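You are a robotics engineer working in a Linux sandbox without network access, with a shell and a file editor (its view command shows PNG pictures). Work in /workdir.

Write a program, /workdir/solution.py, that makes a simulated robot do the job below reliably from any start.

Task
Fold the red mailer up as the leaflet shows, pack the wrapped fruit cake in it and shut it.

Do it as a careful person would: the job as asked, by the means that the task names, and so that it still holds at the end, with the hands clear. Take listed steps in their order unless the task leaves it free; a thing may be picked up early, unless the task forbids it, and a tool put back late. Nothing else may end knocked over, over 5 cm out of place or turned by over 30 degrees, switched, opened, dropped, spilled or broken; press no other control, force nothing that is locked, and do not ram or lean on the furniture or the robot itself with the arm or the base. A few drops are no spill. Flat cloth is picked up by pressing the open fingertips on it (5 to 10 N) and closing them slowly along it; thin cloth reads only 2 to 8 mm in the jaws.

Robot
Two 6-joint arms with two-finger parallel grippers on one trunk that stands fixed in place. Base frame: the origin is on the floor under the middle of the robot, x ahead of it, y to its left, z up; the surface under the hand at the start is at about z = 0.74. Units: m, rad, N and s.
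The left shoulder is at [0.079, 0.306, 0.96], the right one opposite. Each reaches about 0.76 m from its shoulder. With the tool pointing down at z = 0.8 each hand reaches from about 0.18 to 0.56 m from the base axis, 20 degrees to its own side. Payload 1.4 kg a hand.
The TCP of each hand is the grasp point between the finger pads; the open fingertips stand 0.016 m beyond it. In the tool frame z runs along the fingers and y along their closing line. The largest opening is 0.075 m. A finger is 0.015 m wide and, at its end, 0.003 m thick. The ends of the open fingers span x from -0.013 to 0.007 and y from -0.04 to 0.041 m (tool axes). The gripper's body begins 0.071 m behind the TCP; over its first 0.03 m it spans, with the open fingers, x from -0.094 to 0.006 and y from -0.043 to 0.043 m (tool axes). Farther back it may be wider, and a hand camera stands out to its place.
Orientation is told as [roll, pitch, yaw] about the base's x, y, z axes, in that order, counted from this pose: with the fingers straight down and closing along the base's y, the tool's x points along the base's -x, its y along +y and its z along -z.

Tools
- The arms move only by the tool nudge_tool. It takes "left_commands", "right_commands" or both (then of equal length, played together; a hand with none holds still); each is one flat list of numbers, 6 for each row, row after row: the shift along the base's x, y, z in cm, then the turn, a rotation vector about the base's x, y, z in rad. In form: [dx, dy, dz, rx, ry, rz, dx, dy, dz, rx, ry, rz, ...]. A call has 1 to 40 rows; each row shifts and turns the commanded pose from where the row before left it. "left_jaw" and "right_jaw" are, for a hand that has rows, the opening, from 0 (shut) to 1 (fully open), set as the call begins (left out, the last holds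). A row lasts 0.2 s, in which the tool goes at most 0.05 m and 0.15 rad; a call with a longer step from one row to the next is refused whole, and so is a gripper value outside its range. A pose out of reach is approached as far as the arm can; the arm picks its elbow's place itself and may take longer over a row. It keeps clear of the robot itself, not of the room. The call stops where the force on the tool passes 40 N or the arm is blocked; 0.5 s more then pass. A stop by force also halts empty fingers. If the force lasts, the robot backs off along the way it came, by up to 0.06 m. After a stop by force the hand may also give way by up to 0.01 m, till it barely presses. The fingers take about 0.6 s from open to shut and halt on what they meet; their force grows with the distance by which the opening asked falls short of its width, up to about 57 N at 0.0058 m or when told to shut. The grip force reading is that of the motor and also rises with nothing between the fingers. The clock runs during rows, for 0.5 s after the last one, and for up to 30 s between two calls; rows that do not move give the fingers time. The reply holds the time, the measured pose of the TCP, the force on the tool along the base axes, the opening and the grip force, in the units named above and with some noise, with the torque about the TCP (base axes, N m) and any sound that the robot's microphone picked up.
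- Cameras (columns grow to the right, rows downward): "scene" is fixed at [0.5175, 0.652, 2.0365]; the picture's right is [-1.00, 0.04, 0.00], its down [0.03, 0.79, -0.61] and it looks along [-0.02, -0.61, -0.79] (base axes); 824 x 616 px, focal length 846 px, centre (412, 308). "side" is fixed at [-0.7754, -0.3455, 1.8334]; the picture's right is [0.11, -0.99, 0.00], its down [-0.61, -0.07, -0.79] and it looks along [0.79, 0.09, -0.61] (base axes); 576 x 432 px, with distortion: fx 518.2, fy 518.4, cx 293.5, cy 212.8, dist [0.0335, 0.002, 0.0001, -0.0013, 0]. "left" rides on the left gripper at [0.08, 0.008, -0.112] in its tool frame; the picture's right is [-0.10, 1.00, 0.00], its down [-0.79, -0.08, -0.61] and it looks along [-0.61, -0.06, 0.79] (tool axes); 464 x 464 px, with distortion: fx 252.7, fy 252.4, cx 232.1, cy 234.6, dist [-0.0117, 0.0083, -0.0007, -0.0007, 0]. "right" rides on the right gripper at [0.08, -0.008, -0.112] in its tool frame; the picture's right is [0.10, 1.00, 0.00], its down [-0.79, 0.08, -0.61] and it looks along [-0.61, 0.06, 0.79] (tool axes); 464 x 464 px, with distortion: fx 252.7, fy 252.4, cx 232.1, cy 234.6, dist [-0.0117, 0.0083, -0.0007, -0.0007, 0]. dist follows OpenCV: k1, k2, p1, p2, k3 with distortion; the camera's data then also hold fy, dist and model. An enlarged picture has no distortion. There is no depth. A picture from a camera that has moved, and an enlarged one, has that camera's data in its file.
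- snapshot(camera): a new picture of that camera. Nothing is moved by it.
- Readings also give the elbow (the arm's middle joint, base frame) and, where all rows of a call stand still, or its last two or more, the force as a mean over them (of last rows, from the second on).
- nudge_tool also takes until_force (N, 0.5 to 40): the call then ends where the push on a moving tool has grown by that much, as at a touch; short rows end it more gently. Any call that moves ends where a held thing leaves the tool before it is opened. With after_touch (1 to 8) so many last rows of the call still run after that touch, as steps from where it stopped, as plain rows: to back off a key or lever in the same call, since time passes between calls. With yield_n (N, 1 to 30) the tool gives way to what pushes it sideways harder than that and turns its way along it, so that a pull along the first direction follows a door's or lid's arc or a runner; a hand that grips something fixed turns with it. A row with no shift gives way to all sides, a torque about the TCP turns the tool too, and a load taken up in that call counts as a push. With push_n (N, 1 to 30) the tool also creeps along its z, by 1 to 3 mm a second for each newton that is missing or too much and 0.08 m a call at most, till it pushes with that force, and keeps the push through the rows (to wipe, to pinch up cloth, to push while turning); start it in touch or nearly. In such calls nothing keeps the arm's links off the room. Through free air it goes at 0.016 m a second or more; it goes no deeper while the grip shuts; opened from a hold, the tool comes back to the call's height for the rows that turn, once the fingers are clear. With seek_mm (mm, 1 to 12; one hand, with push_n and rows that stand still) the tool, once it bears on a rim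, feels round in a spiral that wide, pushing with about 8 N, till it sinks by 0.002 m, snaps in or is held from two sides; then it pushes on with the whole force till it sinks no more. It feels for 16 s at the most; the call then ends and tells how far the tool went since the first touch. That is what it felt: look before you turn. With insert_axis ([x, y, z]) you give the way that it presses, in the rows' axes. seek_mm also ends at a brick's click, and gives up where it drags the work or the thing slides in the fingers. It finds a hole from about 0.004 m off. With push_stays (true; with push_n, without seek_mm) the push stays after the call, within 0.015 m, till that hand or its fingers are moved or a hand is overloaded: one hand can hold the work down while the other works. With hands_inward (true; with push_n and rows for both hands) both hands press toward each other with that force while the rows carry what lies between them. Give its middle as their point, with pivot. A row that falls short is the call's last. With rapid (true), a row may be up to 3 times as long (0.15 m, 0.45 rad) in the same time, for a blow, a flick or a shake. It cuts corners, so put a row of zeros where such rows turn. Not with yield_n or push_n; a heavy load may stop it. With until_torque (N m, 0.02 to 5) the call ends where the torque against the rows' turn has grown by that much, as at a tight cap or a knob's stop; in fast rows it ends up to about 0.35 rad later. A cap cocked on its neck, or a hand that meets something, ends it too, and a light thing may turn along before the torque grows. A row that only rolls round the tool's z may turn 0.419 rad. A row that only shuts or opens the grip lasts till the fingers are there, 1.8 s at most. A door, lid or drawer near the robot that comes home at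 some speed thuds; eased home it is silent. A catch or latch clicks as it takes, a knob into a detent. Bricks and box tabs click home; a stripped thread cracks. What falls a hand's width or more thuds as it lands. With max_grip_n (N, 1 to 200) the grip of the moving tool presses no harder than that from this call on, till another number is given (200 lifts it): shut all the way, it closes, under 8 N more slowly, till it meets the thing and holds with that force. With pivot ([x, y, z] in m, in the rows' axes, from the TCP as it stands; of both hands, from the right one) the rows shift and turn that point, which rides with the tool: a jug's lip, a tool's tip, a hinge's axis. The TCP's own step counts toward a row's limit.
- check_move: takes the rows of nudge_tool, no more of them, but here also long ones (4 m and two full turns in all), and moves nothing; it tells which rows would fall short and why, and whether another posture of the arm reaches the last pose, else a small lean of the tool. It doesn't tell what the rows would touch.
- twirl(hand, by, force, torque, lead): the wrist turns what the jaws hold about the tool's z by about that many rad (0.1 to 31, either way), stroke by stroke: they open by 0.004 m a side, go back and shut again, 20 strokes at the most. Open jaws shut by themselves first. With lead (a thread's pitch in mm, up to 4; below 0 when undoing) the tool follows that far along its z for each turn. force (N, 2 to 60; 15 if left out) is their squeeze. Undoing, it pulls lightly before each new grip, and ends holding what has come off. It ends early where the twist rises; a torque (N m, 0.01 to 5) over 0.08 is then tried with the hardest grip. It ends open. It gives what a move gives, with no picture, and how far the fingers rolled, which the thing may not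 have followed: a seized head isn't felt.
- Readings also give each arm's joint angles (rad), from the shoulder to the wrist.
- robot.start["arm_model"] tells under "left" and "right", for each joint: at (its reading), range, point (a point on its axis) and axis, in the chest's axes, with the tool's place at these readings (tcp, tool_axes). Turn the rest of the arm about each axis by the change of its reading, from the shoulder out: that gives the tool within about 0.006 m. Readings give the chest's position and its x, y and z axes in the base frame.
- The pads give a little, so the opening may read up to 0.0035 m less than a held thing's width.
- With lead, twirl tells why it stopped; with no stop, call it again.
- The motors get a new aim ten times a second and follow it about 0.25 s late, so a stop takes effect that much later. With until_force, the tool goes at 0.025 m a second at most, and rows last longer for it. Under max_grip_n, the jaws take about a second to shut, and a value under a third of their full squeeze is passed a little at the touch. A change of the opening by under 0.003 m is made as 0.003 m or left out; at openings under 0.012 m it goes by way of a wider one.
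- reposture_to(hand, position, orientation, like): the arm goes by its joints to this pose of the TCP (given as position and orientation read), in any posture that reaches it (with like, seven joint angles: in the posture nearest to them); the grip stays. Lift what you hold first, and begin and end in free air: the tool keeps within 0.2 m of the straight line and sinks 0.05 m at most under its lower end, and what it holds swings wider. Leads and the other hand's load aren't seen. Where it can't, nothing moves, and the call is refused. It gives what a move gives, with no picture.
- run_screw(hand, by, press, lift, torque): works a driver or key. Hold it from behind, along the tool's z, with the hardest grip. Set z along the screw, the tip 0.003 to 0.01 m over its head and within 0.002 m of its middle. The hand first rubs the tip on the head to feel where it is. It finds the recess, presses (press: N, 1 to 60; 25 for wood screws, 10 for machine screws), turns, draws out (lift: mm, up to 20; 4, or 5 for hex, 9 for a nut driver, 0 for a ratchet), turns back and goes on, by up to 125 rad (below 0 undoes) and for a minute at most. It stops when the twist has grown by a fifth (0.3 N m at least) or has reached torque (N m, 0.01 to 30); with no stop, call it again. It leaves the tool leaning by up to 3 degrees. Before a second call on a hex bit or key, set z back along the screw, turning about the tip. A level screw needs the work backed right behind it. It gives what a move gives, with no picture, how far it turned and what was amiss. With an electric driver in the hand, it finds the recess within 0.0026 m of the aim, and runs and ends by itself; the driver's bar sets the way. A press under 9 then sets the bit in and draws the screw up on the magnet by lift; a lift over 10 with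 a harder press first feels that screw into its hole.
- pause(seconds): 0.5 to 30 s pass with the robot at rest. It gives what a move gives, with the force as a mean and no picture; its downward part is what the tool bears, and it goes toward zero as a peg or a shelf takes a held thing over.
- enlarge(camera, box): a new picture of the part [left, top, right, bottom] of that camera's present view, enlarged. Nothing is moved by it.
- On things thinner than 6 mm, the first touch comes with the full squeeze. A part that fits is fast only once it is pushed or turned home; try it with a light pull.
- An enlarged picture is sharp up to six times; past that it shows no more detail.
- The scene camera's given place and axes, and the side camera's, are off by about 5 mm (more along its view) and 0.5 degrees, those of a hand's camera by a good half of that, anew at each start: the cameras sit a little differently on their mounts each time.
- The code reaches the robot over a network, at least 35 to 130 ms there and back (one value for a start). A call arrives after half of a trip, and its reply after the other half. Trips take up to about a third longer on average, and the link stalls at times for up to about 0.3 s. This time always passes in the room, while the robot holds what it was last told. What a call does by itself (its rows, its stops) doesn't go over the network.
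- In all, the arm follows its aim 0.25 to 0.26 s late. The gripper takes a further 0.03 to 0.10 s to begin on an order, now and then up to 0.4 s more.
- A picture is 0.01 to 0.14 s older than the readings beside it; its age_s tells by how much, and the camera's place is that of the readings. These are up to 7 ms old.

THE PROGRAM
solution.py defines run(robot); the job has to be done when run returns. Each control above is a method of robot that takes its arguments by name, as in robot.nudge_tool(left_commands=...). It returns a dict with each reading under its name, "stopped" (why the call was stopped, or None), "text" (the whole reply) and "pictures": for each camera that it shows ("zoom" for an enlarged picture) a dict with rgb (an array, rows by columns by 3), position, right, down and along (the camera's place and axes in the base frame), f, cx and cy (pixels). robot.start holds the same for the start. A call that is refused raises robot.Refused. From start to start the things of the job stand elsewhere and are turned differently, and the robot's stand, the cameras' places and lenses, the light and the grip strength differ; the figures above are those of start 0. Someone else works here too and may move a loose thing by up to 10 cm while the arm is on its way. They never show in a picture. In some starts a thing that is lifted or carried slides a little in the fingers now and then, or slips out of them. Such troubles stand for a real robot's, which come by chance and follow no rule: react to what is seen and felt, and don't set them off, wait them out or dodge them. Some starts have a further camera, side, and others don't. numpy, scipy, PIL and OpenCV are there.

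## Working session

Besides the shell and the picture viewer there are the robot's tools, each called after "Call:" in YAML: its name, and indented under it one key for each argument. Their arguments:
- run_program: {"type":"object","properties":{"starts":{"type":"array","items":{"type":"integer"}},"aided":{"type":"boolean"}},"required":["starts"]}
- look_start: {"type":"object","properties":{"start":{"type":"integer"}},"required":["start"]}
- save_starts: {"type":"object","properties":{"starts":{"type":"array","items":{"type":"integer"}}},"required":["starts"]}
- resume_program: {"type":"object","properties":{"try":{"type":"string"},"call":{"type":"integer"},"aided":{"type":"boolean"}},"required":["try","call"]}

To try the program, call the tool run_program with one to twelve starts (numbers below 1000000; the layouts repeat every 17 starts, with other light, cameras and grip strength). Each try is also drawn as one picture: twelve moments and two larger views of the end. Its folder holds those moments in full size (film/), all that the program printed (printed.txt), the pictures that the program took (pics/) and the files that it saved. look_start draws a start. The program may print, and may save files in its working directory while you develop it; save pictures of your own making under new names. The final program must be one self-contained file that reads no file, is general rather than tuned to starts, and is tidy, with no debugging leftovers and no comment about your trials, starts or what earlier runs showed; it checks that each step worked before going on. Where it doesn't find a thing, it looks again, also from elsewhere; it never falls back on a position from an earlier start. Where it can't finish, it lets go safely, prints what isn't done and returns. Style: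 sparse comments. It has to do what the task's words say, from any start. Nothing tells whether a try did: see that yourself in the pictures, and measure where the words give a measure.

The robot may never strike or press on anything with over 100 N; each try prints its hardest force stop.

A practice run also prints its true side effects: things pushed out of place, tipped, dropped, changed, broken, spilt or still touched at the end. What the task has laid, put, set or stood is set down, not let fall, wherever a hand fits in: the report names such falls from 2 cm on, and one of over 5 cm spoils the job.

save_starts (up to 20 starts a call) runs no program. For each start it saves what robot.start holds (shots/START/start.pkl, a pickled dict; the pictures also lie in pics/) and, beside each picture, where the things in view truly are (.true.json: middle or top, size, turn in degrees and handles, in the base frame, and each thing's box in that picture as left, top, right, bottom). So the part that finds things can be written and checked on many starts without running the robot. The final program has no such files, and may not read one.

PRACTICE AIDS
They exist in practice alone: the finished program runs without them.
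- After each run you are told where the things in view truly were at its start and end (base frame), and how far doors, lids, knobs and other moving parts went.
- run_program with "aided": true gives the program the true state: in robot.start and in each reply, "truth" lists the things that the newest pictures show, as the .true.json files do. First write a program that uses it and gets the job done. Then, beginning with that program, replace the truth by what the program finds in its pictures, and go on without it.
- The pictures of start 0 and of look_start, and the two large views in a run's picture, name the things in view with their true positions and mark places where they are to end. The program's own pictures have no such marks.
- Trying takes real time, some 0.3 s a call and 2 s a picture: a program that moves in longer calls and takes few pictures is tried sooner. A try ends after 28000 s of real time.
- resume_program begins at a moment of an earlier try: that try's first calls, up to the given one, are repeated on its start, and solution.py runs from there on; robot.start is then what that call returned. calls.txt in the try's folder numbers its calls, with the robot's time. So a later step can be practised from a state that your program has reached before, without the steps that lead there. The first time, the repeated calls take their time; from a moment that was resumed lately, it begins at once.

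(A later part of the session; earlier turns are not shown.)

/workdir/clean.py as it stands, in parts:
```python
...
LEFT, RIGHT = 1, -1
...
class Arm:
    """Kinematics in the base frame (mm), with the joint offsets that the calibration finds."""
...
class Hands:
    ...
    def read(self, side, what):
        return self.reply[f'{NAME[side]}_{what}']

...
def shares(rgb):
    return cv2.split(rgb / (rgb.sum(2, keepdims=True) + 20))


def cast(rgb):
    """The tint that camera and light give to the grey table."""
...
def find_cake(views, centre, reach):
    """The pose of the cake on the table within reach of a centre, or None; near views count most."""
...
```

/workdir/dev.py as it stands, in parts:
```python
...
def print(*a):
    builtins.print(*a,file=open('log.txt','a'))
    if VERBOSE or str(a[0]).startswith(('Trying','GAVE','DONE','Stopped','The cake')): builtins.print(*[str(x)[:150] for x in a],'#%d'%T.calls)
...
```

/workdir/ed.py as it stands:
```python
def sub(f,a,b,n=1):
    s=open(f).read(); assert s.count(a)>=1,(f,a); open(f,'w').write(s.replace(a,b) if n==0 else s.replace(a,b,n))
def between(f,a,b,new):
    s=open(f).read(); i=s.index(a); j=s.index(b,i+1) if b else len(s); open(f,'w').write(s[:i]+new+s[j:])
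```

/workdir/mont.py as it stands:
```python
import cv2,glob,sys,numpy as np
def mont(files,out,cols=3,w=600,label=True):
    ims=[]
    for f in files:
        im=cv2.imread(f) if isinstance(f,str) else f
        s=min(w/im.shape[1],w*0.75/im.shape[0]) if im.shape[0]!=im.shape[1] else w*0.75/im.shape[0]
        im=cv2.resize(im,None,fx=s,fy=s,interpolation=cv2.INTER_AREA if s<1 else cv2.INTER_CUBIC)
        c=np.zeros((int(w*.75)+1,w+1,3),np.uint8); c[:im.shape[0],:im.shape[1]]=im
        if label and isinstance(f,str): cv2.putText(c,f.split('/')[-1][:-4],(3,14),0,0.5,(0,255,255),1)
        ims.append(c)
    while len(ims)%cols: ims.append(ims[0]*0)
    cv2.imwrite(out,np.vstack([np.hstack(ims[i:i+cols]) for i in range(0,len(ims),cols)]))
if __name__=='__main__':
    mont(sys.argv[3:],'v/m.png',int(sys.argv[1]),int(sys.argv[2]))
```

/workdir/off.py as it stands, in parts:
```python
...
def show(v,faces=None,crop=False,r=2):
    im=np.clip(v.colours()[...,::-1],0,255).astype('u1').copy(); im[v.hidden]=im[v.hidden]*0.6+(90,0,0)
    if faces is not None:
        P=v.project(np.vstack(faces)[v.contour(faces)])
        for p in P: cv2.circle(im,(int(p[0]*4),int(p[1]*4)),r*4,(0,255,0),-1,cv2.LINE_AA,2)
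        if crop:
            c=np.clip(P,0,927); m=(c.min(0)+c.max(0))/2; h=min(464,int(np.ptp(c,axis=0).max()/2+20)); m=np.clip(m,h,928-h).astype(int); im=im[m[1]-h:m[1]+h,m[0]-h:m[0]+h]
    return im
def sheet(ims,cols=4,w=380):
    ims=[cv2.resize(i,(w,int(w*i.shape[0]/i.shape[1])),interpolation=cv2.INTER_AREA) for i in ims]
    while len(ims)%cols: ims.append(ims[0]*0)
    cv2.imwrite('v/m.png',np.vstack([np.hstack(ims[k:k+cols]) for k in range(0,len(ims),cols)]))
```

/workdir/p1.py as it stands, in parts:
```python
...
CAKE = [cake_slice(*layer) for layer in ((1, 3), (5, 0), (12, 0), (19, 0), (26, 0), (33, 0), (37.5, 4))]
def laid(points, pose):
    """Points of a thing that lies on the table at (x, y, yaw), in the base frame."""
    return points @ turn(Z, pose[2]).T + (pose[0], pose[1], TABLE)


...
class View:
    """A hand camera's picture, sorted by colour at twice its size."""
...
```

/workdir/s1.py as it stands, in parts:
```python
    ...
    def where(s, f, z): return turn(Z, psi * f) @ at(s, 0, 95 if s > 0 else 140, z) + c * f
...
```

View /workdir/runs/082_start30/film.png

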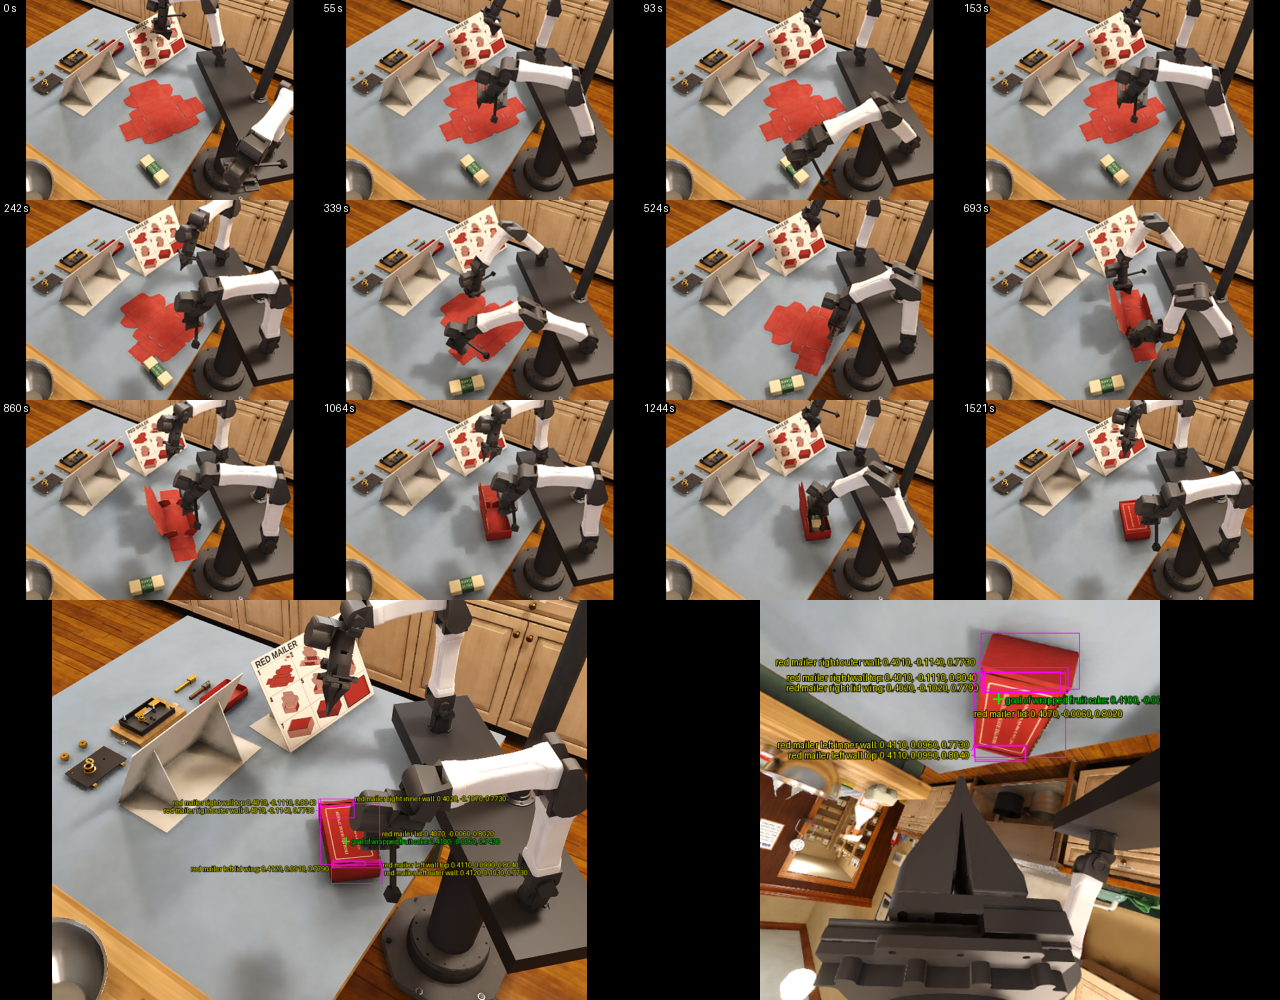

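```bash
cd /workdir && awk '$2>80 && $2<260 && $4=="snapshot"{printf "%s(%s) ", $1,$2}' runs/082_start30/calls.txt; echo; echo; awk '$2>1100 && $2<1260 && $4=="snapshot"{printf "%s(%s) ", $1,$2}' runs/082_start30/calls.txt; echo; cat t34.py; cat off.py
```

```text
59(90.5) 61(92.0) 66(99.1) 67(99.3) 73(105.7) 74(105.9) 76(107.8) 77(108.0) 80(112.8) 81(113.0) 86(123.9) 91(131.1) 92(131.3) 98(137.7) 99(138.1) 101(140.0) 102(140.2) 105(144.9) 106(145.1) 111(156.3) 116(163.4) 117(163.6) 123(169.9) 124(170.0) 126(172.0) 127(172.1) 130(176.8) 131(177.0) 136(187.8) 141(194.9) 142(195.0) 148(201.4) 149(201.5) 151(203.4) 152(203.6) 155(208.4) 156(208.6) 170(238.6) 171(238.7) 173(240.6) 174(241.0) 177(245.7) 178(245.8) 183(257.7) 

650(1120.6) 651(1120.7) 653(1122.7) 654(1122.8) 657(1127.5) 658(1127.7) 663(1140.7) 668(1149.4) 669(1149.5) 671(1153.7) 672(1153.9) 674(1156.0) 675(1156.2) 680(1165.8) 681(1166.0) 683(1168.0) 684(1168.1) 687(1172.8) 688(1173.0) 693(1185.1) 698(1193.8) 699(1194.0) 701(1198.1) 702(1198.3) 704(1200.4) 705(1200.5) 710(1209.7) 711(1209.9) 713(1211.8) 714(1211.9) 717(1216.7) 718(1216.9) 723(1229.2) 734(1254.1) 735(1254.2) 737(1256.2) 738(1256.3) 
exec(open('off.py').read())
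ims=[]
for r in sys.argv[1:]:
    L=Log(r); k=0
    for m in L.cakes[1:]:
        if len(m[1])==1 and k<5:
            if m[4] is not None: continue
            k+=1
            n=m[1][0]
            v=L.view(n); t=L.truth(n,'cake')[0]
            g,s=search([v],CAKE_PATTERN,m[2],(*m[3],90),(11,11,15))
            sh=lambda x: [laid(face, x) for face in CAKE]
            p,good,count=fit([v],'cake',sh,g,(15,15,10)); p2,good2,count2=fit([v],'cake',sh,t,(15,15,10))
            print(r,n,m[4] is not None,t,g,'%.2f'%s,p,good,count,v.mismatch('cake',sh(p)),'|',p2-t,good2,count2,v.mismatch('cake',sh(p2)))
            im=show(v,sh(t)); im2=im.copy(); im2[v.masks['green']]=(0,255,0); im2[v.masks['cream']]=(0,255,255); ims+=[im,im2]
sheet(ims[:12],4,380)
import pickle,time,sys,glob,copy
for f in 'k1 f1 p1 p2 p3 f2 p4'.split(): exec(open(f+'.py').read())
np.set_printoptions(precision=1,suppress=True,linewidth=200)
def sn(k): return k[:2] if isinstance(k,str) else 'RL'[k[1]>0]+(k[0][0]+'e' if 'ear' in k[0] else k[0][0])
class Log:
    def __init__(s,run):
        s.st,s.log,s.marks=pickle.load(open(glob.glob(f'runs/{run}*/log.pkl')[0],'rb')); s.looks=[m for m in s.marks if m[0]=='mailer']; s.cakes=[m for m in s.marks if m[0]=='cake']
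    def view(s,n):
        l=s.log[n]; a=Arm(s.st,l['side']); a.correct(l['err']); return View(dict(l['pic'],rgb=cv2.imdecode(l['pic']['rgb'],1)),a,l['w'])
    def truth(s,n,what='box'):
        l=s.log[n]; a,b=l['gauge']; p=l[what]
        return np.r_[b[:2]+turn(Z,b[2]-a[2])[:2,:2]@(p-a)[:2],p[2]+b[2]-a[2]],{k:l['ang'].get(k,0) for k in PANELS}
def faces_at(pose,ang): return [laid(f,pose) for f in mailer_faces(ang)]
def show(v,faces=None,crop=False,r=2):
    im=np.clip(v.colours()[...,::-1],0,255).astype('u1').copy(); im[v.hidden]=im[v.hidden]*0.6+(90,0,0)
    if faces is not None:
        P=v.project(np.vstack(faces)[v.contour(faces)])
        for p in P: cv2.circle(im,(int(p[0]*4),int(p[1]*4)),r*4,(0,255,0),-1,cv2.LINE_AA,2)
        if crop:
            c=np.clip(P,0,927); m=(c.min(0)+c.max(0))/2; h=min(464,int(np.ptp(c,axis=0).max()/2+20)); m=np.clip(m,h,928-h).astype(int); im=im[m[1]-h:m[1]+h,m[0]-h:m[0]+h]
    return im
def sheet(ims,cols=4,w=380):
    ims=[cv2.resize(i,(w,int(w*i.shape[0]/i.shape[1])),interpolation=cv2.INTER_AREA) for i in ims]
    while len(ims)%cols: ims.append(ims[0]*0)
    cv2.imwrite('v/m.png',np.vstack([np.hstack(ims[k:k+cols]) for k in range(0,len(ims),cols)]))
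```

```bash
cd /workdir && P=runs/082_start30/pics; python3 mont.py 4 480 $P/059_left.png $P/061_left.png $P/086_left.png $P/111_left.png $P/136_left.png $P/183_left.png $P/663_left.png $P/693_left.png $P/723_left.png; cat $P/061_left.json
```

```text
[ WARN:0@0.008] global loadsave.cpp:275 findDecoder imread_('runs/082_start30/pics/059_left.png'): can't open/read file: check file path/integrity
Traceback (most recent call last):
  File "/workdir/mont.py", line 14, in <module>
    mont(sys.argv[3:],'v/m.png',int(sys.argv[1]),int(sys.argv[2]))
    ~~~~^^^^^^^^^^^^^^^^^^^^^^^^^^^^^^^^^^^^^^^^^^^^^^^^^^^^^^^^^^
  File "/workdir/mont.py", line 6, in mont
    s=min(w/im.shape[1],w*0.75/im.shape[0]) if im.shape[0]!=im.shape[1] else w*0.75/im.shape[0]
                                               ^^^^^^^^
AttributeError: 'NoneType' object has no attribute 'shape'
cat: runs/082_start30/pics/061_left.json: No such file or directory
```

```bash
cd /workdir && P=runs/082_start30/pics; ls $P | grep png | tr '\n' ' ' | cut -c1-1500; sed -n 55,66p runs/082_start30/calls.txt
```

```text
000_left.png 000_right.png 000_scene.png 000_side.png 003_left.png 004_right.png 007_left.png 008_right.png 012_right.png 014_right.png 017_right.png 020_right.png 024_left.png 026_left.png 029_left.png 031_left.png 036_left.png 037_right.png 042_left.png 048_left.png 049_right.png 056_left.png 057_right.png 060_left.png 061_right.png 064_left.png 065_right.png 072_left.png 074_left.png 081_left.png 082_right.png 089_left.png 090_right.png 092_left.png 093_right.png 097_left.png 098_right.png 104_left.png 110_left.png 111_right.png 118_left.png 119_right.png 121_left.png 122_right.png 126_left.png 127_right.png 133_left.png 139_left.png 140_right.png 146_left.png 147_right.png 150_left.png 151_right.png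 154_left.png 155_right.png 161_left.png 167_left.png 168_right.png 174_left.png 175_right.png 177_left.png 178_right.png 182_left.png 183_right.png 199_left.png 200_right.png 202_left.png 203_right.png 207_left.png 208_right.png 214_left.png 219_left.png 220_right.png 222_left.png 223_right.png 226_left.png 227_right.png 232_left.png 233_right.png 235_left.png 236_right.png 240_left.png 241_right.png 246_left.png 257_left.png 258_right.png 261_left.png 262_right.png 265_left.png 266_right.png 281_left.png 282_right.png 284_left.png 285_right.png 289_left.png 290_right.png 305_left.png 306_right.png 308_left.png 309_right.png 312_left.png 313_right.png 317_left.png 318_right.png 321_left.png 323_left.png 325_left.png 327_left.png 329_left.png 332_left.png 334_left.png 338_right
55 82.3 s nudge_tool
56 87.1 s nudge_tool
57 88.9 s nudge_tool
58 90.4 s nudge_tool
59 90.5 s snapshot
60 91.9 s nudge_tool
61 92.0 s snapshot
62 93.4 s nudge_tool
63 96.2 s nudge_tool
64 97.9 s nudge_tool
65 99.1 s nudge_tool
66 99.1 s snapshot
```

```bash
cd /workdir && P=runs/082_start30/pics; python3 - <<'E'
import glob
fs=sorted(glob.glob('runs/082_start30/pics/*_left.png'))
R={int(f.split('/')[-1][:3]) for f in glob.glob('runs/082_start30/pics/*_right.png')}
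print([int(f.split('/')[-1][:3]) for f in fs if int(f.split('/')[-1][:3])+1 not in R])
E
python3 mont.py 4 480 $P/072_left.png $P/074_left.png $P/104_left.png $P/133_left.png $P/161_left.png $P/214_left.png $P/246_left.png; cat $P/074_left.json
```

```text
[0, 24, 26, 29, 31, 42, 72, 74, 104, 133, 161, 214, 246, 321, 323, 325, 327, 329, 332, 334, 721, 752, 782]
{"position": [0.4859, 0.3882, 0.8634], "right": [0.8909, 0.4508, 0.0549], "down": [0.0848, -0.2838, 0.9552], "along": [0.4461, -0.8463, -0.2911], "f": 252.7, "cx": 232.1, "cy": 234.6, "fy": 252.4, "dist": [-0.0117, 0.0083, -0.0007, -0.0007, 0], "model": "radial", "age_s": 0.077}
```

View /workdir/v/m.png

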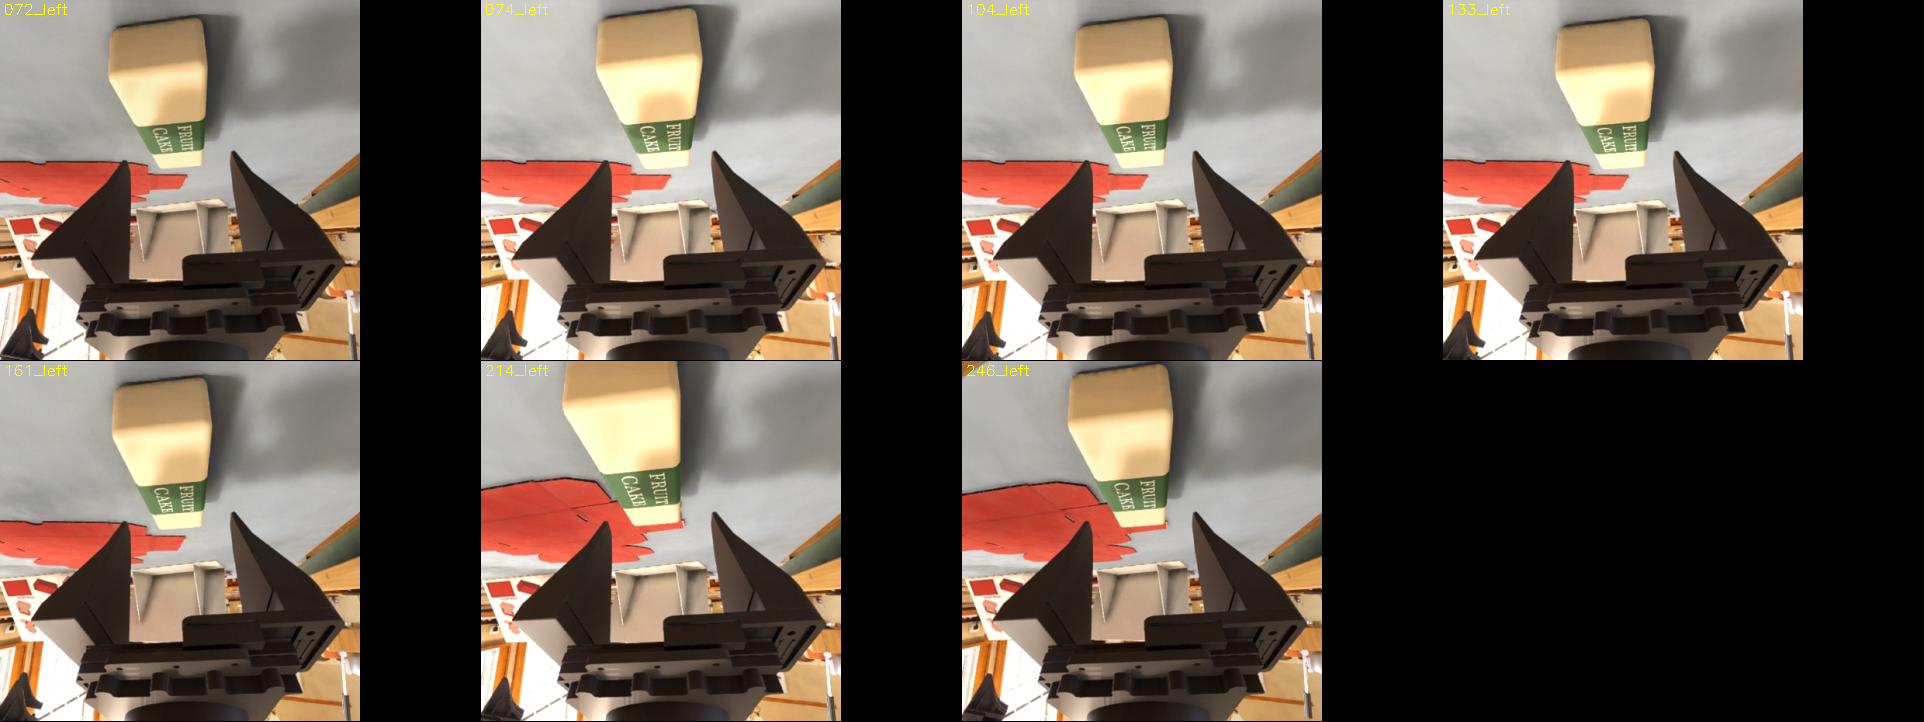

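```bash
cd /workdir && cat > t41.py <<'E'
exec(open('off.py').read())
import json
ims=[]
for n in (72,104,214,246,721,752):
    im=cv2.imread(f'runs/082_start30/pics/{n:03d}_left.png')[...,::-1]
    rgb=cv2.resize(cv2.GaussianBlur(im.astype(np.float32), (0, 0), 0.6), None, fx=2, fy=2)
    c=cast(rgb); r,g,b=shares(rgb/c)
    cake = (g - b > 0.06) & (r - g < 1.3 * (g - b)) & (r - b < 0.26)
    print(n,np.round(c*100),[ (im[y,x],np.round(100*np.array([r[2*y,2*x]-g[2*y,2*x],g[2*y,2*x]-b[2*y,2*x]]),1)) for y,x in ((50,205),(105,200),(140,235),(205,235),(100,60),(100,330))])
    o=np.uint8(np.clip(rgb[...,::-1],0,255)).copy(); o2=o.copy(); o2[cake&(g>r)]=(0,255,0); o2[cake&(g<r)]=(255,0,255); ims+=[o,o2]
sheet(ims,4,380)
E
python3 t41.py; cat p2.py
```

```text
72 [102. 101.  98.] [(array([159, 129,  90], dtype=uint8), array([7.2, 9. ], dtype=float32)), (array([251, 241, 188], dtype=uint8), array([1. , 6.8], dtype=float32)), (array([215, 177, 122], dtype=uint8), array([6.8, 9.6], dtype=float32)), (array([252, 244, 190], dtype=uint8), array([0.8, 6.8], dtype=float32)), (array([174, 172, 168], dtype=uint8), array([ 0. , -0.1], dtype=float32)), (array([149, 149, 145], dtype=uint8), array([-0.3, -0. ], dtype=float32))]
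104 [102. 101.  98.] [(array([180, 146, 103], dtype=uint8), array([7.1, 8.9], dtype=float32)), (array([255, 255, 206], dtype=uint8), array([-0.4,  5.8], dtype=float32)), (array([238, 196, 136], dtype=uint8), array([6.6, 9.6], dtype=float32)), (array([253, 253, 209], dtype=uint8), array([-0.4,  5.1], dtype=float32)), (array([193, 191, 186], dtype=uint8), array([-0. , -0.1], dtype=float32)), (array([169, 169, 165], dtype=uint8), array([-0.3, -0.1], dtype=float32))]
214 [102. 101.  98.] [(array([255, 235, 174], dtype=uint8), array([2.6, 8.3], dtype=float32)), (array([253, 254, 202], dtype=uint8), array([-0.5,  6.3], dtype=float32)), (array([75, 89, 49], dtype=uint8), array([-4.3, 15.9], dtype=float32)), (array([255, 255, 206], dtype=uint8), array([-0.4,  5.8], dtype=float32)), (array([192, 189, 184], dtype=uint8), array([0., 0.], dtype=float32)), (array([173, 172, 168], dtype=uint8), array([-0.2, -0.2], dtype=float32))]
246 [102. 101.  98.] [(array([184, 143,  93], dtype=uint8), array([ 8.8, 10.7], dtype=float32)), (array([254, 244, 189], dtype=uint8), array([1. , 6.9], dtype=float32)), (array([218, 181, 126], dtype=uint8), array([6.3, 9.3], dtype=float32)), (array([255, 247, 193], dtype=uint8), array([0.6, 6.8], dtype=float32)), (array([180, 177, 173], dtype=uint8), array([ 0.1, -0.1], dtype=float32)), (array([151, 151, 146], dtype=uint8), array([-0.3,  0.3], dtype=float32))]
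721 [102. 101.  97.] [(array([255, 255, 203], dtype=uint8), array([-0.5,  6.1], dtype=float32)), (array([255, 254, 193], dtype=uint8), array([-0.4,  7.3], dtype=float32)), (array([255, 253, 193], dtype=uint8), array([-0.3,  7.3], dtype=float32)), (array([254, 212, 149], dtype=uint8), array([5.9, 8.9], dtype=float32)), (array([187, 186, 181], dtype=uint8), array([-0.3, -0.4], dtype=float32)), (array([117, 110, 100], dtype=uint8), array([1.3, 1.7], dtype=float32))]
752 [103. 101.  96.] [(array([255, 255, 207], dtype=uint8), array([-0.6,  5.5], dtype=float32)), (array([254, 254, 210], dtype=uint8), array([-0.6,  4.6], dtype=float32)), (array([255, 254, 210], dtype=uint8), array([-0.6,  4.7], dtype=float32)), (array([254, 232, 163], dtype=uint8), array([2.5, 9.2], dtype=float32)), (array([209, 208, 201], dtype=uint8), array([-0.4, -0.5], dtype=float32)), (array([131, 125, 113], dtype=uint8), array([1. , 1.6], dtype=float32))]


BLANK = mailer_faces({})
AROUND_BLANK = symmetric([(-150, 60), (-150, 130), (-115, 190), (-85, 215), (-40, 265), (40, 265), (85, 215), (125, 185),
                          (200, 175), (255, 130), (315, 100), (325, 30)])


def dots(faces):
    """Some points well inside the faces."""
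    return np.vstack([0.7 * face[::8] + 0.3 * face.mean(0) for face in faces[::2]])


BLANK_PATTERN = [('mailer', dots(BLANK)), ('beside', level(spaced(AROUND_BLANK, 40), 0))]


def search(views, pattern, centre, reach, steps):
    """The pose around a centre at which the points of a pattern best fall on their colours, and its score."""
    xs, ys, yaws = (c + np.arange(-r, r + 1, s) for c, r, s in zip(centre, reach, steps))
    spots = level(np.stack(np.meshgrid(xs, ys), -1).reshape(-1, 2), TABLE)
    found = []
    for yaw in yaws:
        scores = np.min([sum(view.vote(colour, spots[:, None] + points @ turn(Z, yaw).T).mean(1) for view in views)
                         for colour, points in pattern], 0)
        found.append((scores.max(), (*spots[scores.argmax(), :2], yaw)))
    score, pose = max(found)
    return np.array(pose, float), score


def sight_blank(view, pose):
    """Where the camera truly stands in the frame of the flat card, or None."""
    def placed(x):
        return turn(Z, pose[2]) @ rot(np.radians(x[3:])), np.r_[pose[:2], TABLE] + x[:3]

    def shape(x):
        R, t = placed(x)
        return [face @ R.T + t for face in BLANK]

    x, good, count = fit([view], 'mailer', shape, np.zeros(6), [25, 25, 15, 4, 4, 4])
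    wrong, right = view.mismatch('mailer', shape(x))
    sight_blank.info = good, count, wrong, right
    if good < max(100, 0.7 * count) or wrong > 0.02 * right:
        return None
    R, t = placed(x)
    return (view.position - t) @ R, R.T @ view.axes


def fingertip_pixels(view):
    """Where the ends of the open fingers should show."""
    tip, R = view.arm.pose(view.joints)
    return view.project(tip + np.array([(5.5, s * 39, 0) for s in SIDES]) @ R.T)


def find_fingertips(views, half=44):
    """Where they do show: the topmost points that stay dark in all pictures."""
    bright = np.max([view.colours().max(2) for view in views], 0)
    tips = []
    for u, v in fingertip_pixels(views[0]).astype(int) - half:
        window = bright[v:v + 2 * half, u:u + 2 * half]
        labels = ndimage.label(window < np.percentile(window, [3, 50]).mean())[0]
        rows, columns = np.nonzero(labels == np.bincount(labels[-1], labels[-1] > 0).argmax())
        top = rows < rows.min() + 6
        tips.append((u + columns[top].mean(), v + rows[top].mean() - 3.5))
    return np.array(tips)


def calibrate(arms, sightings, fingertips, poses):
    """Fits the arms' errors and the card's poses to the sightings and to the fingertips' pixels."""
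    count = 2 * len(ARM_ERRORS)

    def errors(x, tolerance):
        for arm, values in zip(arms, x[:count].reshape(2, -1)):
            arm.correct(values)
        found = []
        for view, place, axes, index in sightings:
            pose, ray = x[count:].reshape(-1, 3)[index], axes @ (0, -0.39, 0.92)
            sight = -ray * place[2] / ray[2]
            view.place()
            R = view.axes @ axes.T
            found.append(np.r_[(view.position + R @ sight * (0.992 + view.arm.depth) - laid(place + sight, pose)) / 1.1,
                               np.degrees(rotvec(R @ turn(Z, -pose[2]))) / 0.25])
        for view, pixels in fingertips:
            view.place()
            found.append((fingertip_pixels(view) - pixels).ravel() / 1.2)
        return np.concatenate([x[:count]] + [e / (1 + e @ e / 30) ** tolerance for e in found])

    x = np.concatenate([arm.errors for arm in arms] + list(poses))
    for tolerance in (0.25, 0.5):
        x = least_squares(errors, x, ftol=1e-3, max_nfev=20, args=(tolerance,)).x
    calibrate.left = errors(x, 0)[count:]
    return x[count:].reshape(-1, 3)
```

```bash
cd /workdir && python3 - <<'E'
from ed import *
sub('p1.py',"""        cake = (g - b > 0.06) & (r - g < 1.3 * (g - b)) & (r - b < 0.26)
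        self.masks = {'mailer': red, 'beside': ~red, 'cake': cake, 'green': cake & (g > r), 'cream': cake & (g < r)}""",
"""        burnt = rgb[..., :2].min(2) > 235
        cake = (g - b > np.where(burnt, 0.025, 0.06)) & (r - g < 1.3 * (g - b)) & (r - b < 0.26)
        green = cake & (g > r) & ~burnt
        self.masks = {'mailer': red, 'beside': ~red, 'cake': cake, 'green': green, 'cream': cake & ~green}""")
E
cat > t41.py <<'E'
exec(open('off.py').read())
import json
st=pickle.load(open('shots/13/start.pkl','rb'))
arm=Arm(st,LEFT)
def V(run,n,side='left',gain=1):
    p=json.load(open(f'runs/{run}/pics/{n:03d}_{side}.json')); p['rgb']=np.uint8(np.clip(cv2.imread(f'runs/{run}/pics/{n:03d}_{side}.png')[...,::-1]*float(gain),0,255))
    return View(p,arm,75)
ims=[]
for n,c,gain in ((72,(561,253,-61),1),(104,(561,253,-61),1.12),(214,(561,253,-61),1),(246,(561,253,-61),1.2),(721,(480,370,0),1),(752,(480,370,0),1)):
    v=V('082_start30',n,gain=gain); p=find_cake([v],c,(110,110)); print(n,p)
    o=show(v,None if p is None else [laid(f,p) for f in CAKE]); o2=o.copy(); o2[v.masks['green']]=(0,255,0); o2[v.masks['cream']]=(255,0,255); ims+=[o,o2]
sheet(ims,4,380)
E
python3 t41.py; cat t36.py
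```

```text
72 [556.9 257.6 -58.4]
104 None
214 [541.9 271.2 -57.8]
246 None
721 None
752 None
exec(open('off.py').read())
H=[];F=[]
for r in sorted(glob.glob('runs/07[6-9]_*/log.pkl'))[int(sys.argv[1])::2]:
    st,log,marks=pickle.load(open(r,'rb')); L=Log.__new__(Log); L.st,L.log,L.marks=st,log,marks; seen=set(); o=[]
    for m in marks:
        if m[0]!='cake' or min(m[1])<0 or log[m[1][0]]['gauge'] is None: continue
        t=L.truth(m[1][0],'cake')[0]; key=(len(m[1]),log[m[1][0]]['side'],tuple(np.round(t/6)),tuple(m[3]))
        if (key in seen and len(m[1])>1) or len(o)>13 or (np.abs(t-m[2])[:2]>np.array(m[3])+10).any(): continue
        seen.add(key)
        p=find_cake([L.view(n) for n in m[1]],m[2],m[3])
        if p is None: o.append('%d:-(%d)'%(len(m[1]),m[1][0])+('' if m[4] is None else '!')); continue
        e=np.r_[(np.r_[(p-t)[:2],0]@turn(Z,t[2]))[:2],((p-t)[2]+90)%180-90]; (H if len(m[1])==1 else F).append(e)
        o.append('%d:%.0f/%.0f/%.0f'%(len(m[1]),*np.abs(e)))
    print(r[5:16].ljust(12),*o)
print('hover',np.sqrt(np.mean(np.square(H),0)),'far',np.sqrt(np.mean(np.square(F),0)))
```

View /workdir/v/m.png

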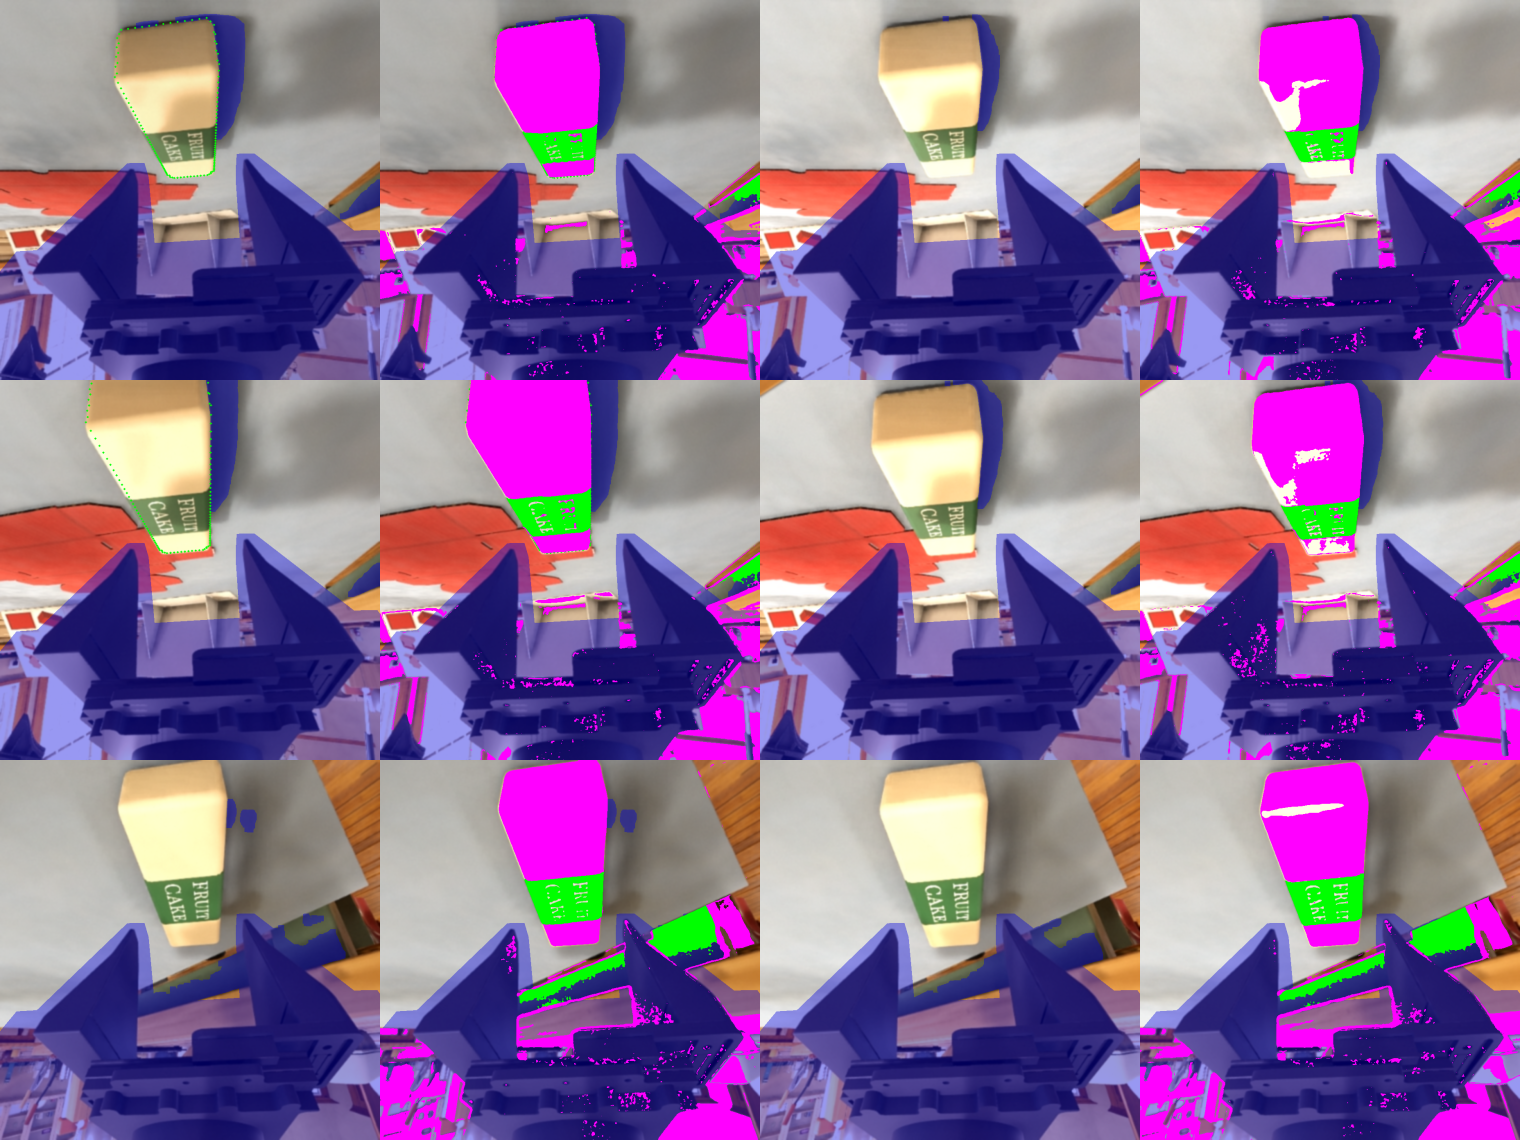

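```bash
cd /workdir && python3 - <<'E'
from ed import *
sub('p1.py',"'cream': cake & ~green}","'cream': cake & ~green | burnt}")
E
python3 t41.py; cat p3.py; cat dry.py; cat lays.py | head -30
```

```text
72 [556.9 257.6 -58.4]
104 [557.4 257.8 -58.6]
214 [541.9 271.2 -57.8]
246 [543.1 271.  -58.2]
721 None
752 None


CELL = 4.0
CORNER = np.array([120, -700])
MAP = np.stack(np.meshgrid(np.arange(CORNER[0], 1000, CELL), np.arange(CORNER[1], 700, CELL), TABLE, indexing='ij'), -1)[:, :, 0]


def table_votes(views, pose, cake):
    """For each cell of MAP, how many pictures show the table there and how many show something else."""
    yes, no = np.zeros((2, *MAP.shape[:2]))
    ring = laid(level(spaced(AROUND_BLANK), 0), pose)
    for view in views:
        rgb = view.colours()
        r, g, b = shares(rgb)
        hidden = view.hidden | (cv2.dilate(view.draw([view.project(laid(face, cake)) for face in CAKE]), None, iterations=12) > 0)
        traits = [np.where(hidden, np.nan, trait) for trait in ((r - b) / 0.045, (2 * g - r - b) / 0.05, np.log(rgb.sum(2) + 20) / 1.1)]
        usual = np.array([sample(trait, view.project(ring)) for trait in traits])
        if np.isfinite(usual[0]).sum() < 25:
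            continue
        pixels = view.project(MAP)
        odd = np.max([np.abs(sample(trait, pixels) - mean) for trait, mean in zip(traits, np.nanpercentile(usual, 40, 1))], 0)
        yes += odd < 1
        no += odd > 1
    return yes, no


def placed(points, poses):
    """Points (x, y) of a thing at many poses at once."""
    poses, points = np.atleast_2d(poses), np.array(points, float)
    spots = (poses[:, :1] + 1j * poses[:, 1:2]) + np.exp(1j * np.radians(poses[:, 2:])) * (points[:, 0] + 1j * points[:, 1])
    return np.stack([spots.real, spots.imag], -1)


def grid(*ranges):
    return np.stack(np.meshgrid(*[np.arange(*r, dtype=float) for r in ranges]), -1).reshape(-1, len(ranges))


def area(outlines):
    mask = np.zeros(MAP.shape[:2], np.uint8)
    for outline in outlines:
        cv2.fillPoly(mask, [np.int32((outline - CORNER)[:, ::-1] / CELL + 0.5)], 1)
    return mask > 0


def clearance(mask):
    """A function that tells how far points lie outside the masked cells."""
    field = (ndimage.distance_transform_edt(~mask) - ndimage.distance_transform_edt(mask)) * CELL
    return lambda points: ndimage.map_coordinates(field, np.moveaxis(points - CORNER, -1, 0) / CELL, order=1, mode='nearest')


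def short(values, wanted):
    return np.maximum(wanted - values, 0)


OUTLINE = spaced(symmetric([(-124, 105), (-106, 161), (-63, 171), (-56, 238), (56, 238), (63, 171), (177, 150), (218, 150),
                            (244, 95), (299, 85)]), 50)
CAKE_OUTLINE = symmetric([(-75, 28), (0, 28), (75, 28)])
ELBOW_ROOM = symmetric([(-150, 310), (-80, 365), (0, 385), (90, 385), (160, 350)])
LOW_HANDS = spaced(symmetric([(-150, 200), (-50, 325), (20, 325), (40, 265), (160, 280), (160, 200), (120, 140)]), 50)
TRAY = symmetric([(-65, 112), (70, 150)])
PLACES = grid((350, 435, 3), (-159, 110, 3), (-30, 31, 2))


class Room:
    """The table's near edge, the things that stand about, and the best places to work between them."""

    def __init__(self, yes, no, pose, cake):
        known = clearance(area([*placed(OUTLINE, pose), *placed(CAKE_OUTLINE, cake)]))(MAP[..., :2])
        table = ndimage.binary_opening((yes > 0.5 * no) & (known > 6), iterations=2)
        other = (yes <= 0.5 * no) & (no > 0) & (known > 14)
        self.find_edge(table & (MAP[..., 0] > 180), other)
        self.clear = clearance(ndimage.binary_opening(other & (self.depth(MAP[..., :2]) > 10), iterations=3))
        self.home = PLACES[self.work_cost(PLACES).argmin()]
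        self.near = LEFT if self.home[1] > -30 else RIGHT
        self.costs = {'edge': self.edge_cost, 'flat': self.work_cost, 'work': self.work_cost}
        self.goals = {'edge': PLACES[self.edge_cost(PLACES).argmin()], 'flat': self.home, 'work': self.home}

    def find_edge(self, table, other):
        """The line with most of the table's border on it and no table before it."""
        inside, border, found = MAP[table, :2], MAP[table & ndimage.binary_dilation(other), :2], []
        for angle in np.arange(-60, 60, 0.5):
            along = np.sort(inside @ heading(angle)[:2])
            depths = border @ heading(angle)[:2]
            for offset in np.arange(along[0], along[len(along) // 100], 2):
                near = np.abs(depths - offset) < 4
                found.append((near.sum() - np.searchsorted(along, offset - 6) / 3, angle, depths[near].mean() - 2 if near.any() else offset))
        _, self.angle, self.offset = max(found)
        self.edge = LEFT if self.angle < 0 else RIGHT

    def depth(self, points):
        """How far points lie inside the table's edge."""
        return points @ heading(self.angle)[:2] - self.offset

    def crowding(self, points, poses, wanted=25):
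        return (short(self.clear(placed(points, poses)), wanted) ** 2).sum(1) / 150

    def edge_cost(self, poses):
        """A corner of the front wall has to jut over the table's edge."""
        corner = placed([(-124, self.edge * 78)], poses)[:, 0]
        misses = ((self.depth(corner) + 29) / 5, (corner[:, 0] - 298) / 12, (poses[:, 2] - 0.6 * self.angle) / 5, poses[:, 1] / 150)
        return np.square(misses).sum(0) + self.crowding(OUTLINE, poses)

    def work_cost(self, poses):
        """The arms need room and an easy reach, and the table has to bear the floor."""
        x, y, yaw = poses.T
        jutting = short(self.depth(placed([(-61, self.edge * 108)], poses)[:, 0]), 0)
        misses = (x - 392) / 14, yaw / 4, short(-np.abs(y), -45) / 30, y / 100, jutting / 5
        return np.square(misses).sum(0) + self.crowding([*ELBOW_ROOM, (250, self.edge * 290), (300, 90), (300, -90)], poses)

    def suits(self, stage, pose):
        now, best = self.costs[stage](np.array([pose, self.goals[stage]]))
        return now < best + 5

    def route(self, start, goal):
        """Poses from start to goal that keep the card away from the things around."""
        shares = np.linspace(0, 1, int(np.abs((goal - start) * (1, 1, 3)).max() / 25) + 2)[:, None]
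        routes = [(start + shares * (goal - start) + np.sin(np.pi * shares) * (*bow, 0), bow) for bow in grid(*[(-60, 61, 15)] * 2)]
        return min(routes, key=lambda way: self.crowding(OUTLINE, way[0]).mean() + way[1] @ way[1] / 1000)[0]

    def needed(self, pose, stages):
        """Clearance from the ground that card and hands sweep on their way through these stages."""
        swept = []
        for stage, goal in stages.items():
            swept += [*placed({'work': LOW_HANDS, 'pack': TRAY}.get(stage, OUTLINE), self.route(pose, goal))]
            pose = goal
        return clearance(area(swept))

    def parking(self, cake, needed, later, shoulders):
        """The hand that is to pack the cake, and a pose for it out of the way that points at its shoulder."""
        spots, found = grid((440, 720, 8), (-450, 500, 8)), []
        for side, shoulder in shoulders.items():
            reach = (spots - shoulder[:2]) @ (1, 1j)
            poses = np.c_[spots, np.degrees(np.angle(reach))]
            now, then, edge = ((short(room(placed(CAKE_OUTLINE, poses)), 32) ** 2).sum(1) / 100 for room in (needed, later, self.depth))
            boom = ((placed([(-165, 0)], poses)[:, 0] - self.home[:2]) * (1, side) - (115, 190)).max(1)
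            misses = (short(600, np.abs(reach)) / 22, short(632, np.abs(reach)), short(boom, 0) / 12,
                      short(side * (spots[:, 1] - self.home[1]), 60), short(needed(placed(CAKE_OUTLINE, poses)).min(1), 22) / 2)
            cost = (now + np.minimum(then, 7) + edge + np.square(misses).sum(0) + np.linalg.norm(spots - cake[:2], axis=1) / 100
                    + self.crowding(CAKE_OUTLINE + symmetric([(-150, 40), (0, 70)]), poses, 40)
                    + self.crowding([(20, side * 350), (150, side * 350)], self.home) + short(side * cake[1], -40) / 15)
            found.append((cost.min(), side, poses[cost.argmin()]))
        return min(found)[1:]
"""dry run of the whole job with ideal arms and make-believe perception: python3 dry.py LAYOUT"""
import sys,pickle,io,contextlib
for f in 'k1 f1 p1 p2 p3 f2 p4 j1'.split(): exec(open(f+'.py').read().replace("raise Trouble('a finger slid off the card')",'pass'))
from lays import *
src=open('syn.py').read(); exec(src[src.index('def frame'):src.index('def cloud')])
np.set_printoptions(precision=0,suppress=True,linewidth=200)
class Fake:
    def __init__(s,i):
        s.start=pickle.load(open(f'shots/{i}/start.pkl','rb')); s.arm={k:Arm(s.start,k) for k in SIDES}; s.n=0; s.t=0; s.width=3
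        s.r={k:v for k,v in s.start.items() if k not in('pictures','arm_model')}; s.r.update(text='click, click',stopped=None); s.pts=[]
    def nudge_tool(s,**k):
        s.n+=1
        for h in SIDES:
            n=NAME[h]; rows=np.reshape(k.get(n+'_commands',[]),(-1,6)); assert len(rows)<=40
            p=np.array(s.r[n+'_position'])*1000; R=Rotation.from_euler('xyz',s.r[n+'_orientation']).as_matrix()@DOWN; q=None
            for w in rows:
                assert np.linalg.norm(w[:3])<=5 and np.linalg.norm(w[3:])<=.15
                p,R=p+w[:3]*10,rot(w[3:])@R; q=s.arm[h].posture(p+TIP*R[:,2],R)
                if q is None or s.arm[h].margin(q)<0: print('  BEYOND',n,s.n,p,None if q is None else '%.1f'%np.degrees(s.arm[h].margin(q)))
            s.r[n+'_position']=p/1000; s.r[n+'_orientation']=Rotation.from_matrix(R@DOWN).as_euler('xyz')
            if q is not None: j=np.zeros(7); j[JOINTS]=q; s.r[n+'_joint angles']=j
            if n+'_jaw' in k: s.r[n+'_opening']=max(k[n+'_jaw']*.075,.055 if k['max_grip_n']==5 else .003)
        s.t+=.5+.2*max(len(k.get(NAME[h]+'_commands',[])) for h in SIDES)/6; return dict(s.r)
    def pause(s,seconds): s.t+=seconds; return dict(s.r)
Hands.say=lambda *a:None
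st=lambda *a:None
_move=Hands.move
Hands.move=lambda s,paths,tag=None,**k:_move(s,paths,**k)
SEED=0
def dry(i):
    global find_cake,find_mailer,table_votes,Room
    J=np.random.default_rng(SEED).normal(size=8)*(SEED>0); L0=LAY[i]; LAY[i]=(tuple(L0[0]+J[:2]*8),L0[1]+J[2]*2,tuple(L0[2]+J[3:5]*(50 if SEED>=100 else 8)),L0[3]+J[5]*(20 if SEED>=100 else 3)); R0=ROOM[i]; ROOM[i]=(R0[0]+J[:2]@frame(i)[0][:2]*8+J[6]*4,R0[1],R0[2]+J[7]*15,R0[3]); room,pose,cake=synth(i); LAY[i]=L0; ROOM[i]=R0; R=Fake(i); job=Job(R); E=job.eyes
    E.view=lambda side:None
    def survey(): E.overview(); E.poses=[pose]; E.circle(laid(50*X,pose))
    E.survey=survey; E.sight=lambda v:len(v); job.map_room=lambda:setattr(job,'room',room)
    find_cake=lambda v,c,r:(cake if job.cake is None else job.cake).copy()
    find_mailer=lambda v,p,a,o:(0,p,{**a,**o}); job.holds_cake=lambda:job.rig.opening(1)==64 or job.rig.opening(-1)==64
    t=job.try_to
    def try_to(action,*a,**k):
        t(action,*a,**k); n=action.__name__
        if n in('park_cake','pack_cake') and not job.packed: print(' cake',job.cake,end='')
        if n=='slide': print(' box',job.pose,end='')
    job.try_to=try_to
    global drag_hold
    if 'c' in sys.argv:
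        _go=job.rig.move
        def mv(paths,tag=None,**k):
            if tag=='dragged':
                for s,path in paths.items():
                    o=[]
                    for p,Rr,w in (path[0],path[-1]):
                        a=job.rig.arms[s]; q=job.rig.solve(s,p,Rr,18); d=lambda F:(a.chain(q+a.give(q,np.r_[F,0,0,0]))[0]+16*a.chain(q+a.give(q,np.r_[F,0,0,0]))[1][:,2]-a.chain(q)[0]-16*a.chain(q)[1][:,2])[2]
                        o+=['%s k%.1f c%.2f'%(p[:2],1/d(Z),d(Z-.6*unit(w*(1,1,0)))/d(Z))]
                    print('\n   ',NAME[s],*o,end='')
            _go(paths,**k)
        job.rig.move=mv
    _turn=rake_cake
    def turned(rig,side,path):
        g=rig.go; P=[]
        def go(side,*path,**k):
            if k.get('tag')=='raked': P.extend(p[0] for p in path)
            g(side,*path,**k)
        rig.go=go; _turn(rig,side,path); del rig.go
        s=np.sign([P[1][0],P[-1][1]]); d=(0,42,20) if len(P)==3 else (-43,14,13); print(' raked',P[1],end='')
        job.cake=job.cake+np.r_[turn(Z,job.cake[2])[:2,:2]@(s*d[:2]),d[2]*s.prod()]
    globals()['rake_cake']=turned
    print(i,end=':')
    try:
        for part in (job.set_out, job.raise_ends, job.turn_in_ears, job.lock_sides, job.pack, job.shut): part()
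        print(' DONE calls',R.n,'t %.0f'%R.t)
    except Trouble as e: print(' GAVE UP',e)
    globals()['rake_cake']=_turn
for i in sys.argv[1:]:
    if i[0]=='s': SEED=int(i[1:])
    elif i!='c': dry(int(i))
LAY=[((430,-214),-18,(595,74),165),((358,-214),-53,(609,-36),161),((370,-65),-27,(632,167),20),((341,-158),-76,(635,112),115),((393,-225),-47,(688,-159),73),((300,-205),-46,(687,44),-79),((331,-74),-28,(676,14),-59),((331,-106),-77,(541,62),173),((315,-165),-41,(610,103),-93),((348,-250),-14,(607,118),-55),((370,-122),-16,(666,137),6),((434,-155),-28,(615,187),133),((383,39),-51,(694,6),-96),((450,-54),-75,(561,253),-61),((388,-13),-22,(745,204),-23),((429,-88),-44,(598,229),130),((302,-111),-35,(535,40),-85)]
ROOM=[(200,710,735,-30),(200,665,630,-90),(93,763,440,-10),(200,770,660,0),(250,710,610,-70),(195,710,665,-50),(160,840,620,50),(115,665,600,-70),(155,710,565,-55),(196,718,750,-20),(210,738,640,-40),(305,410,700,-350),(120,835,430,40),(88,811,620,70),(145,860,500,100),(90,810,565,70),(100,725,500,-55)]
```

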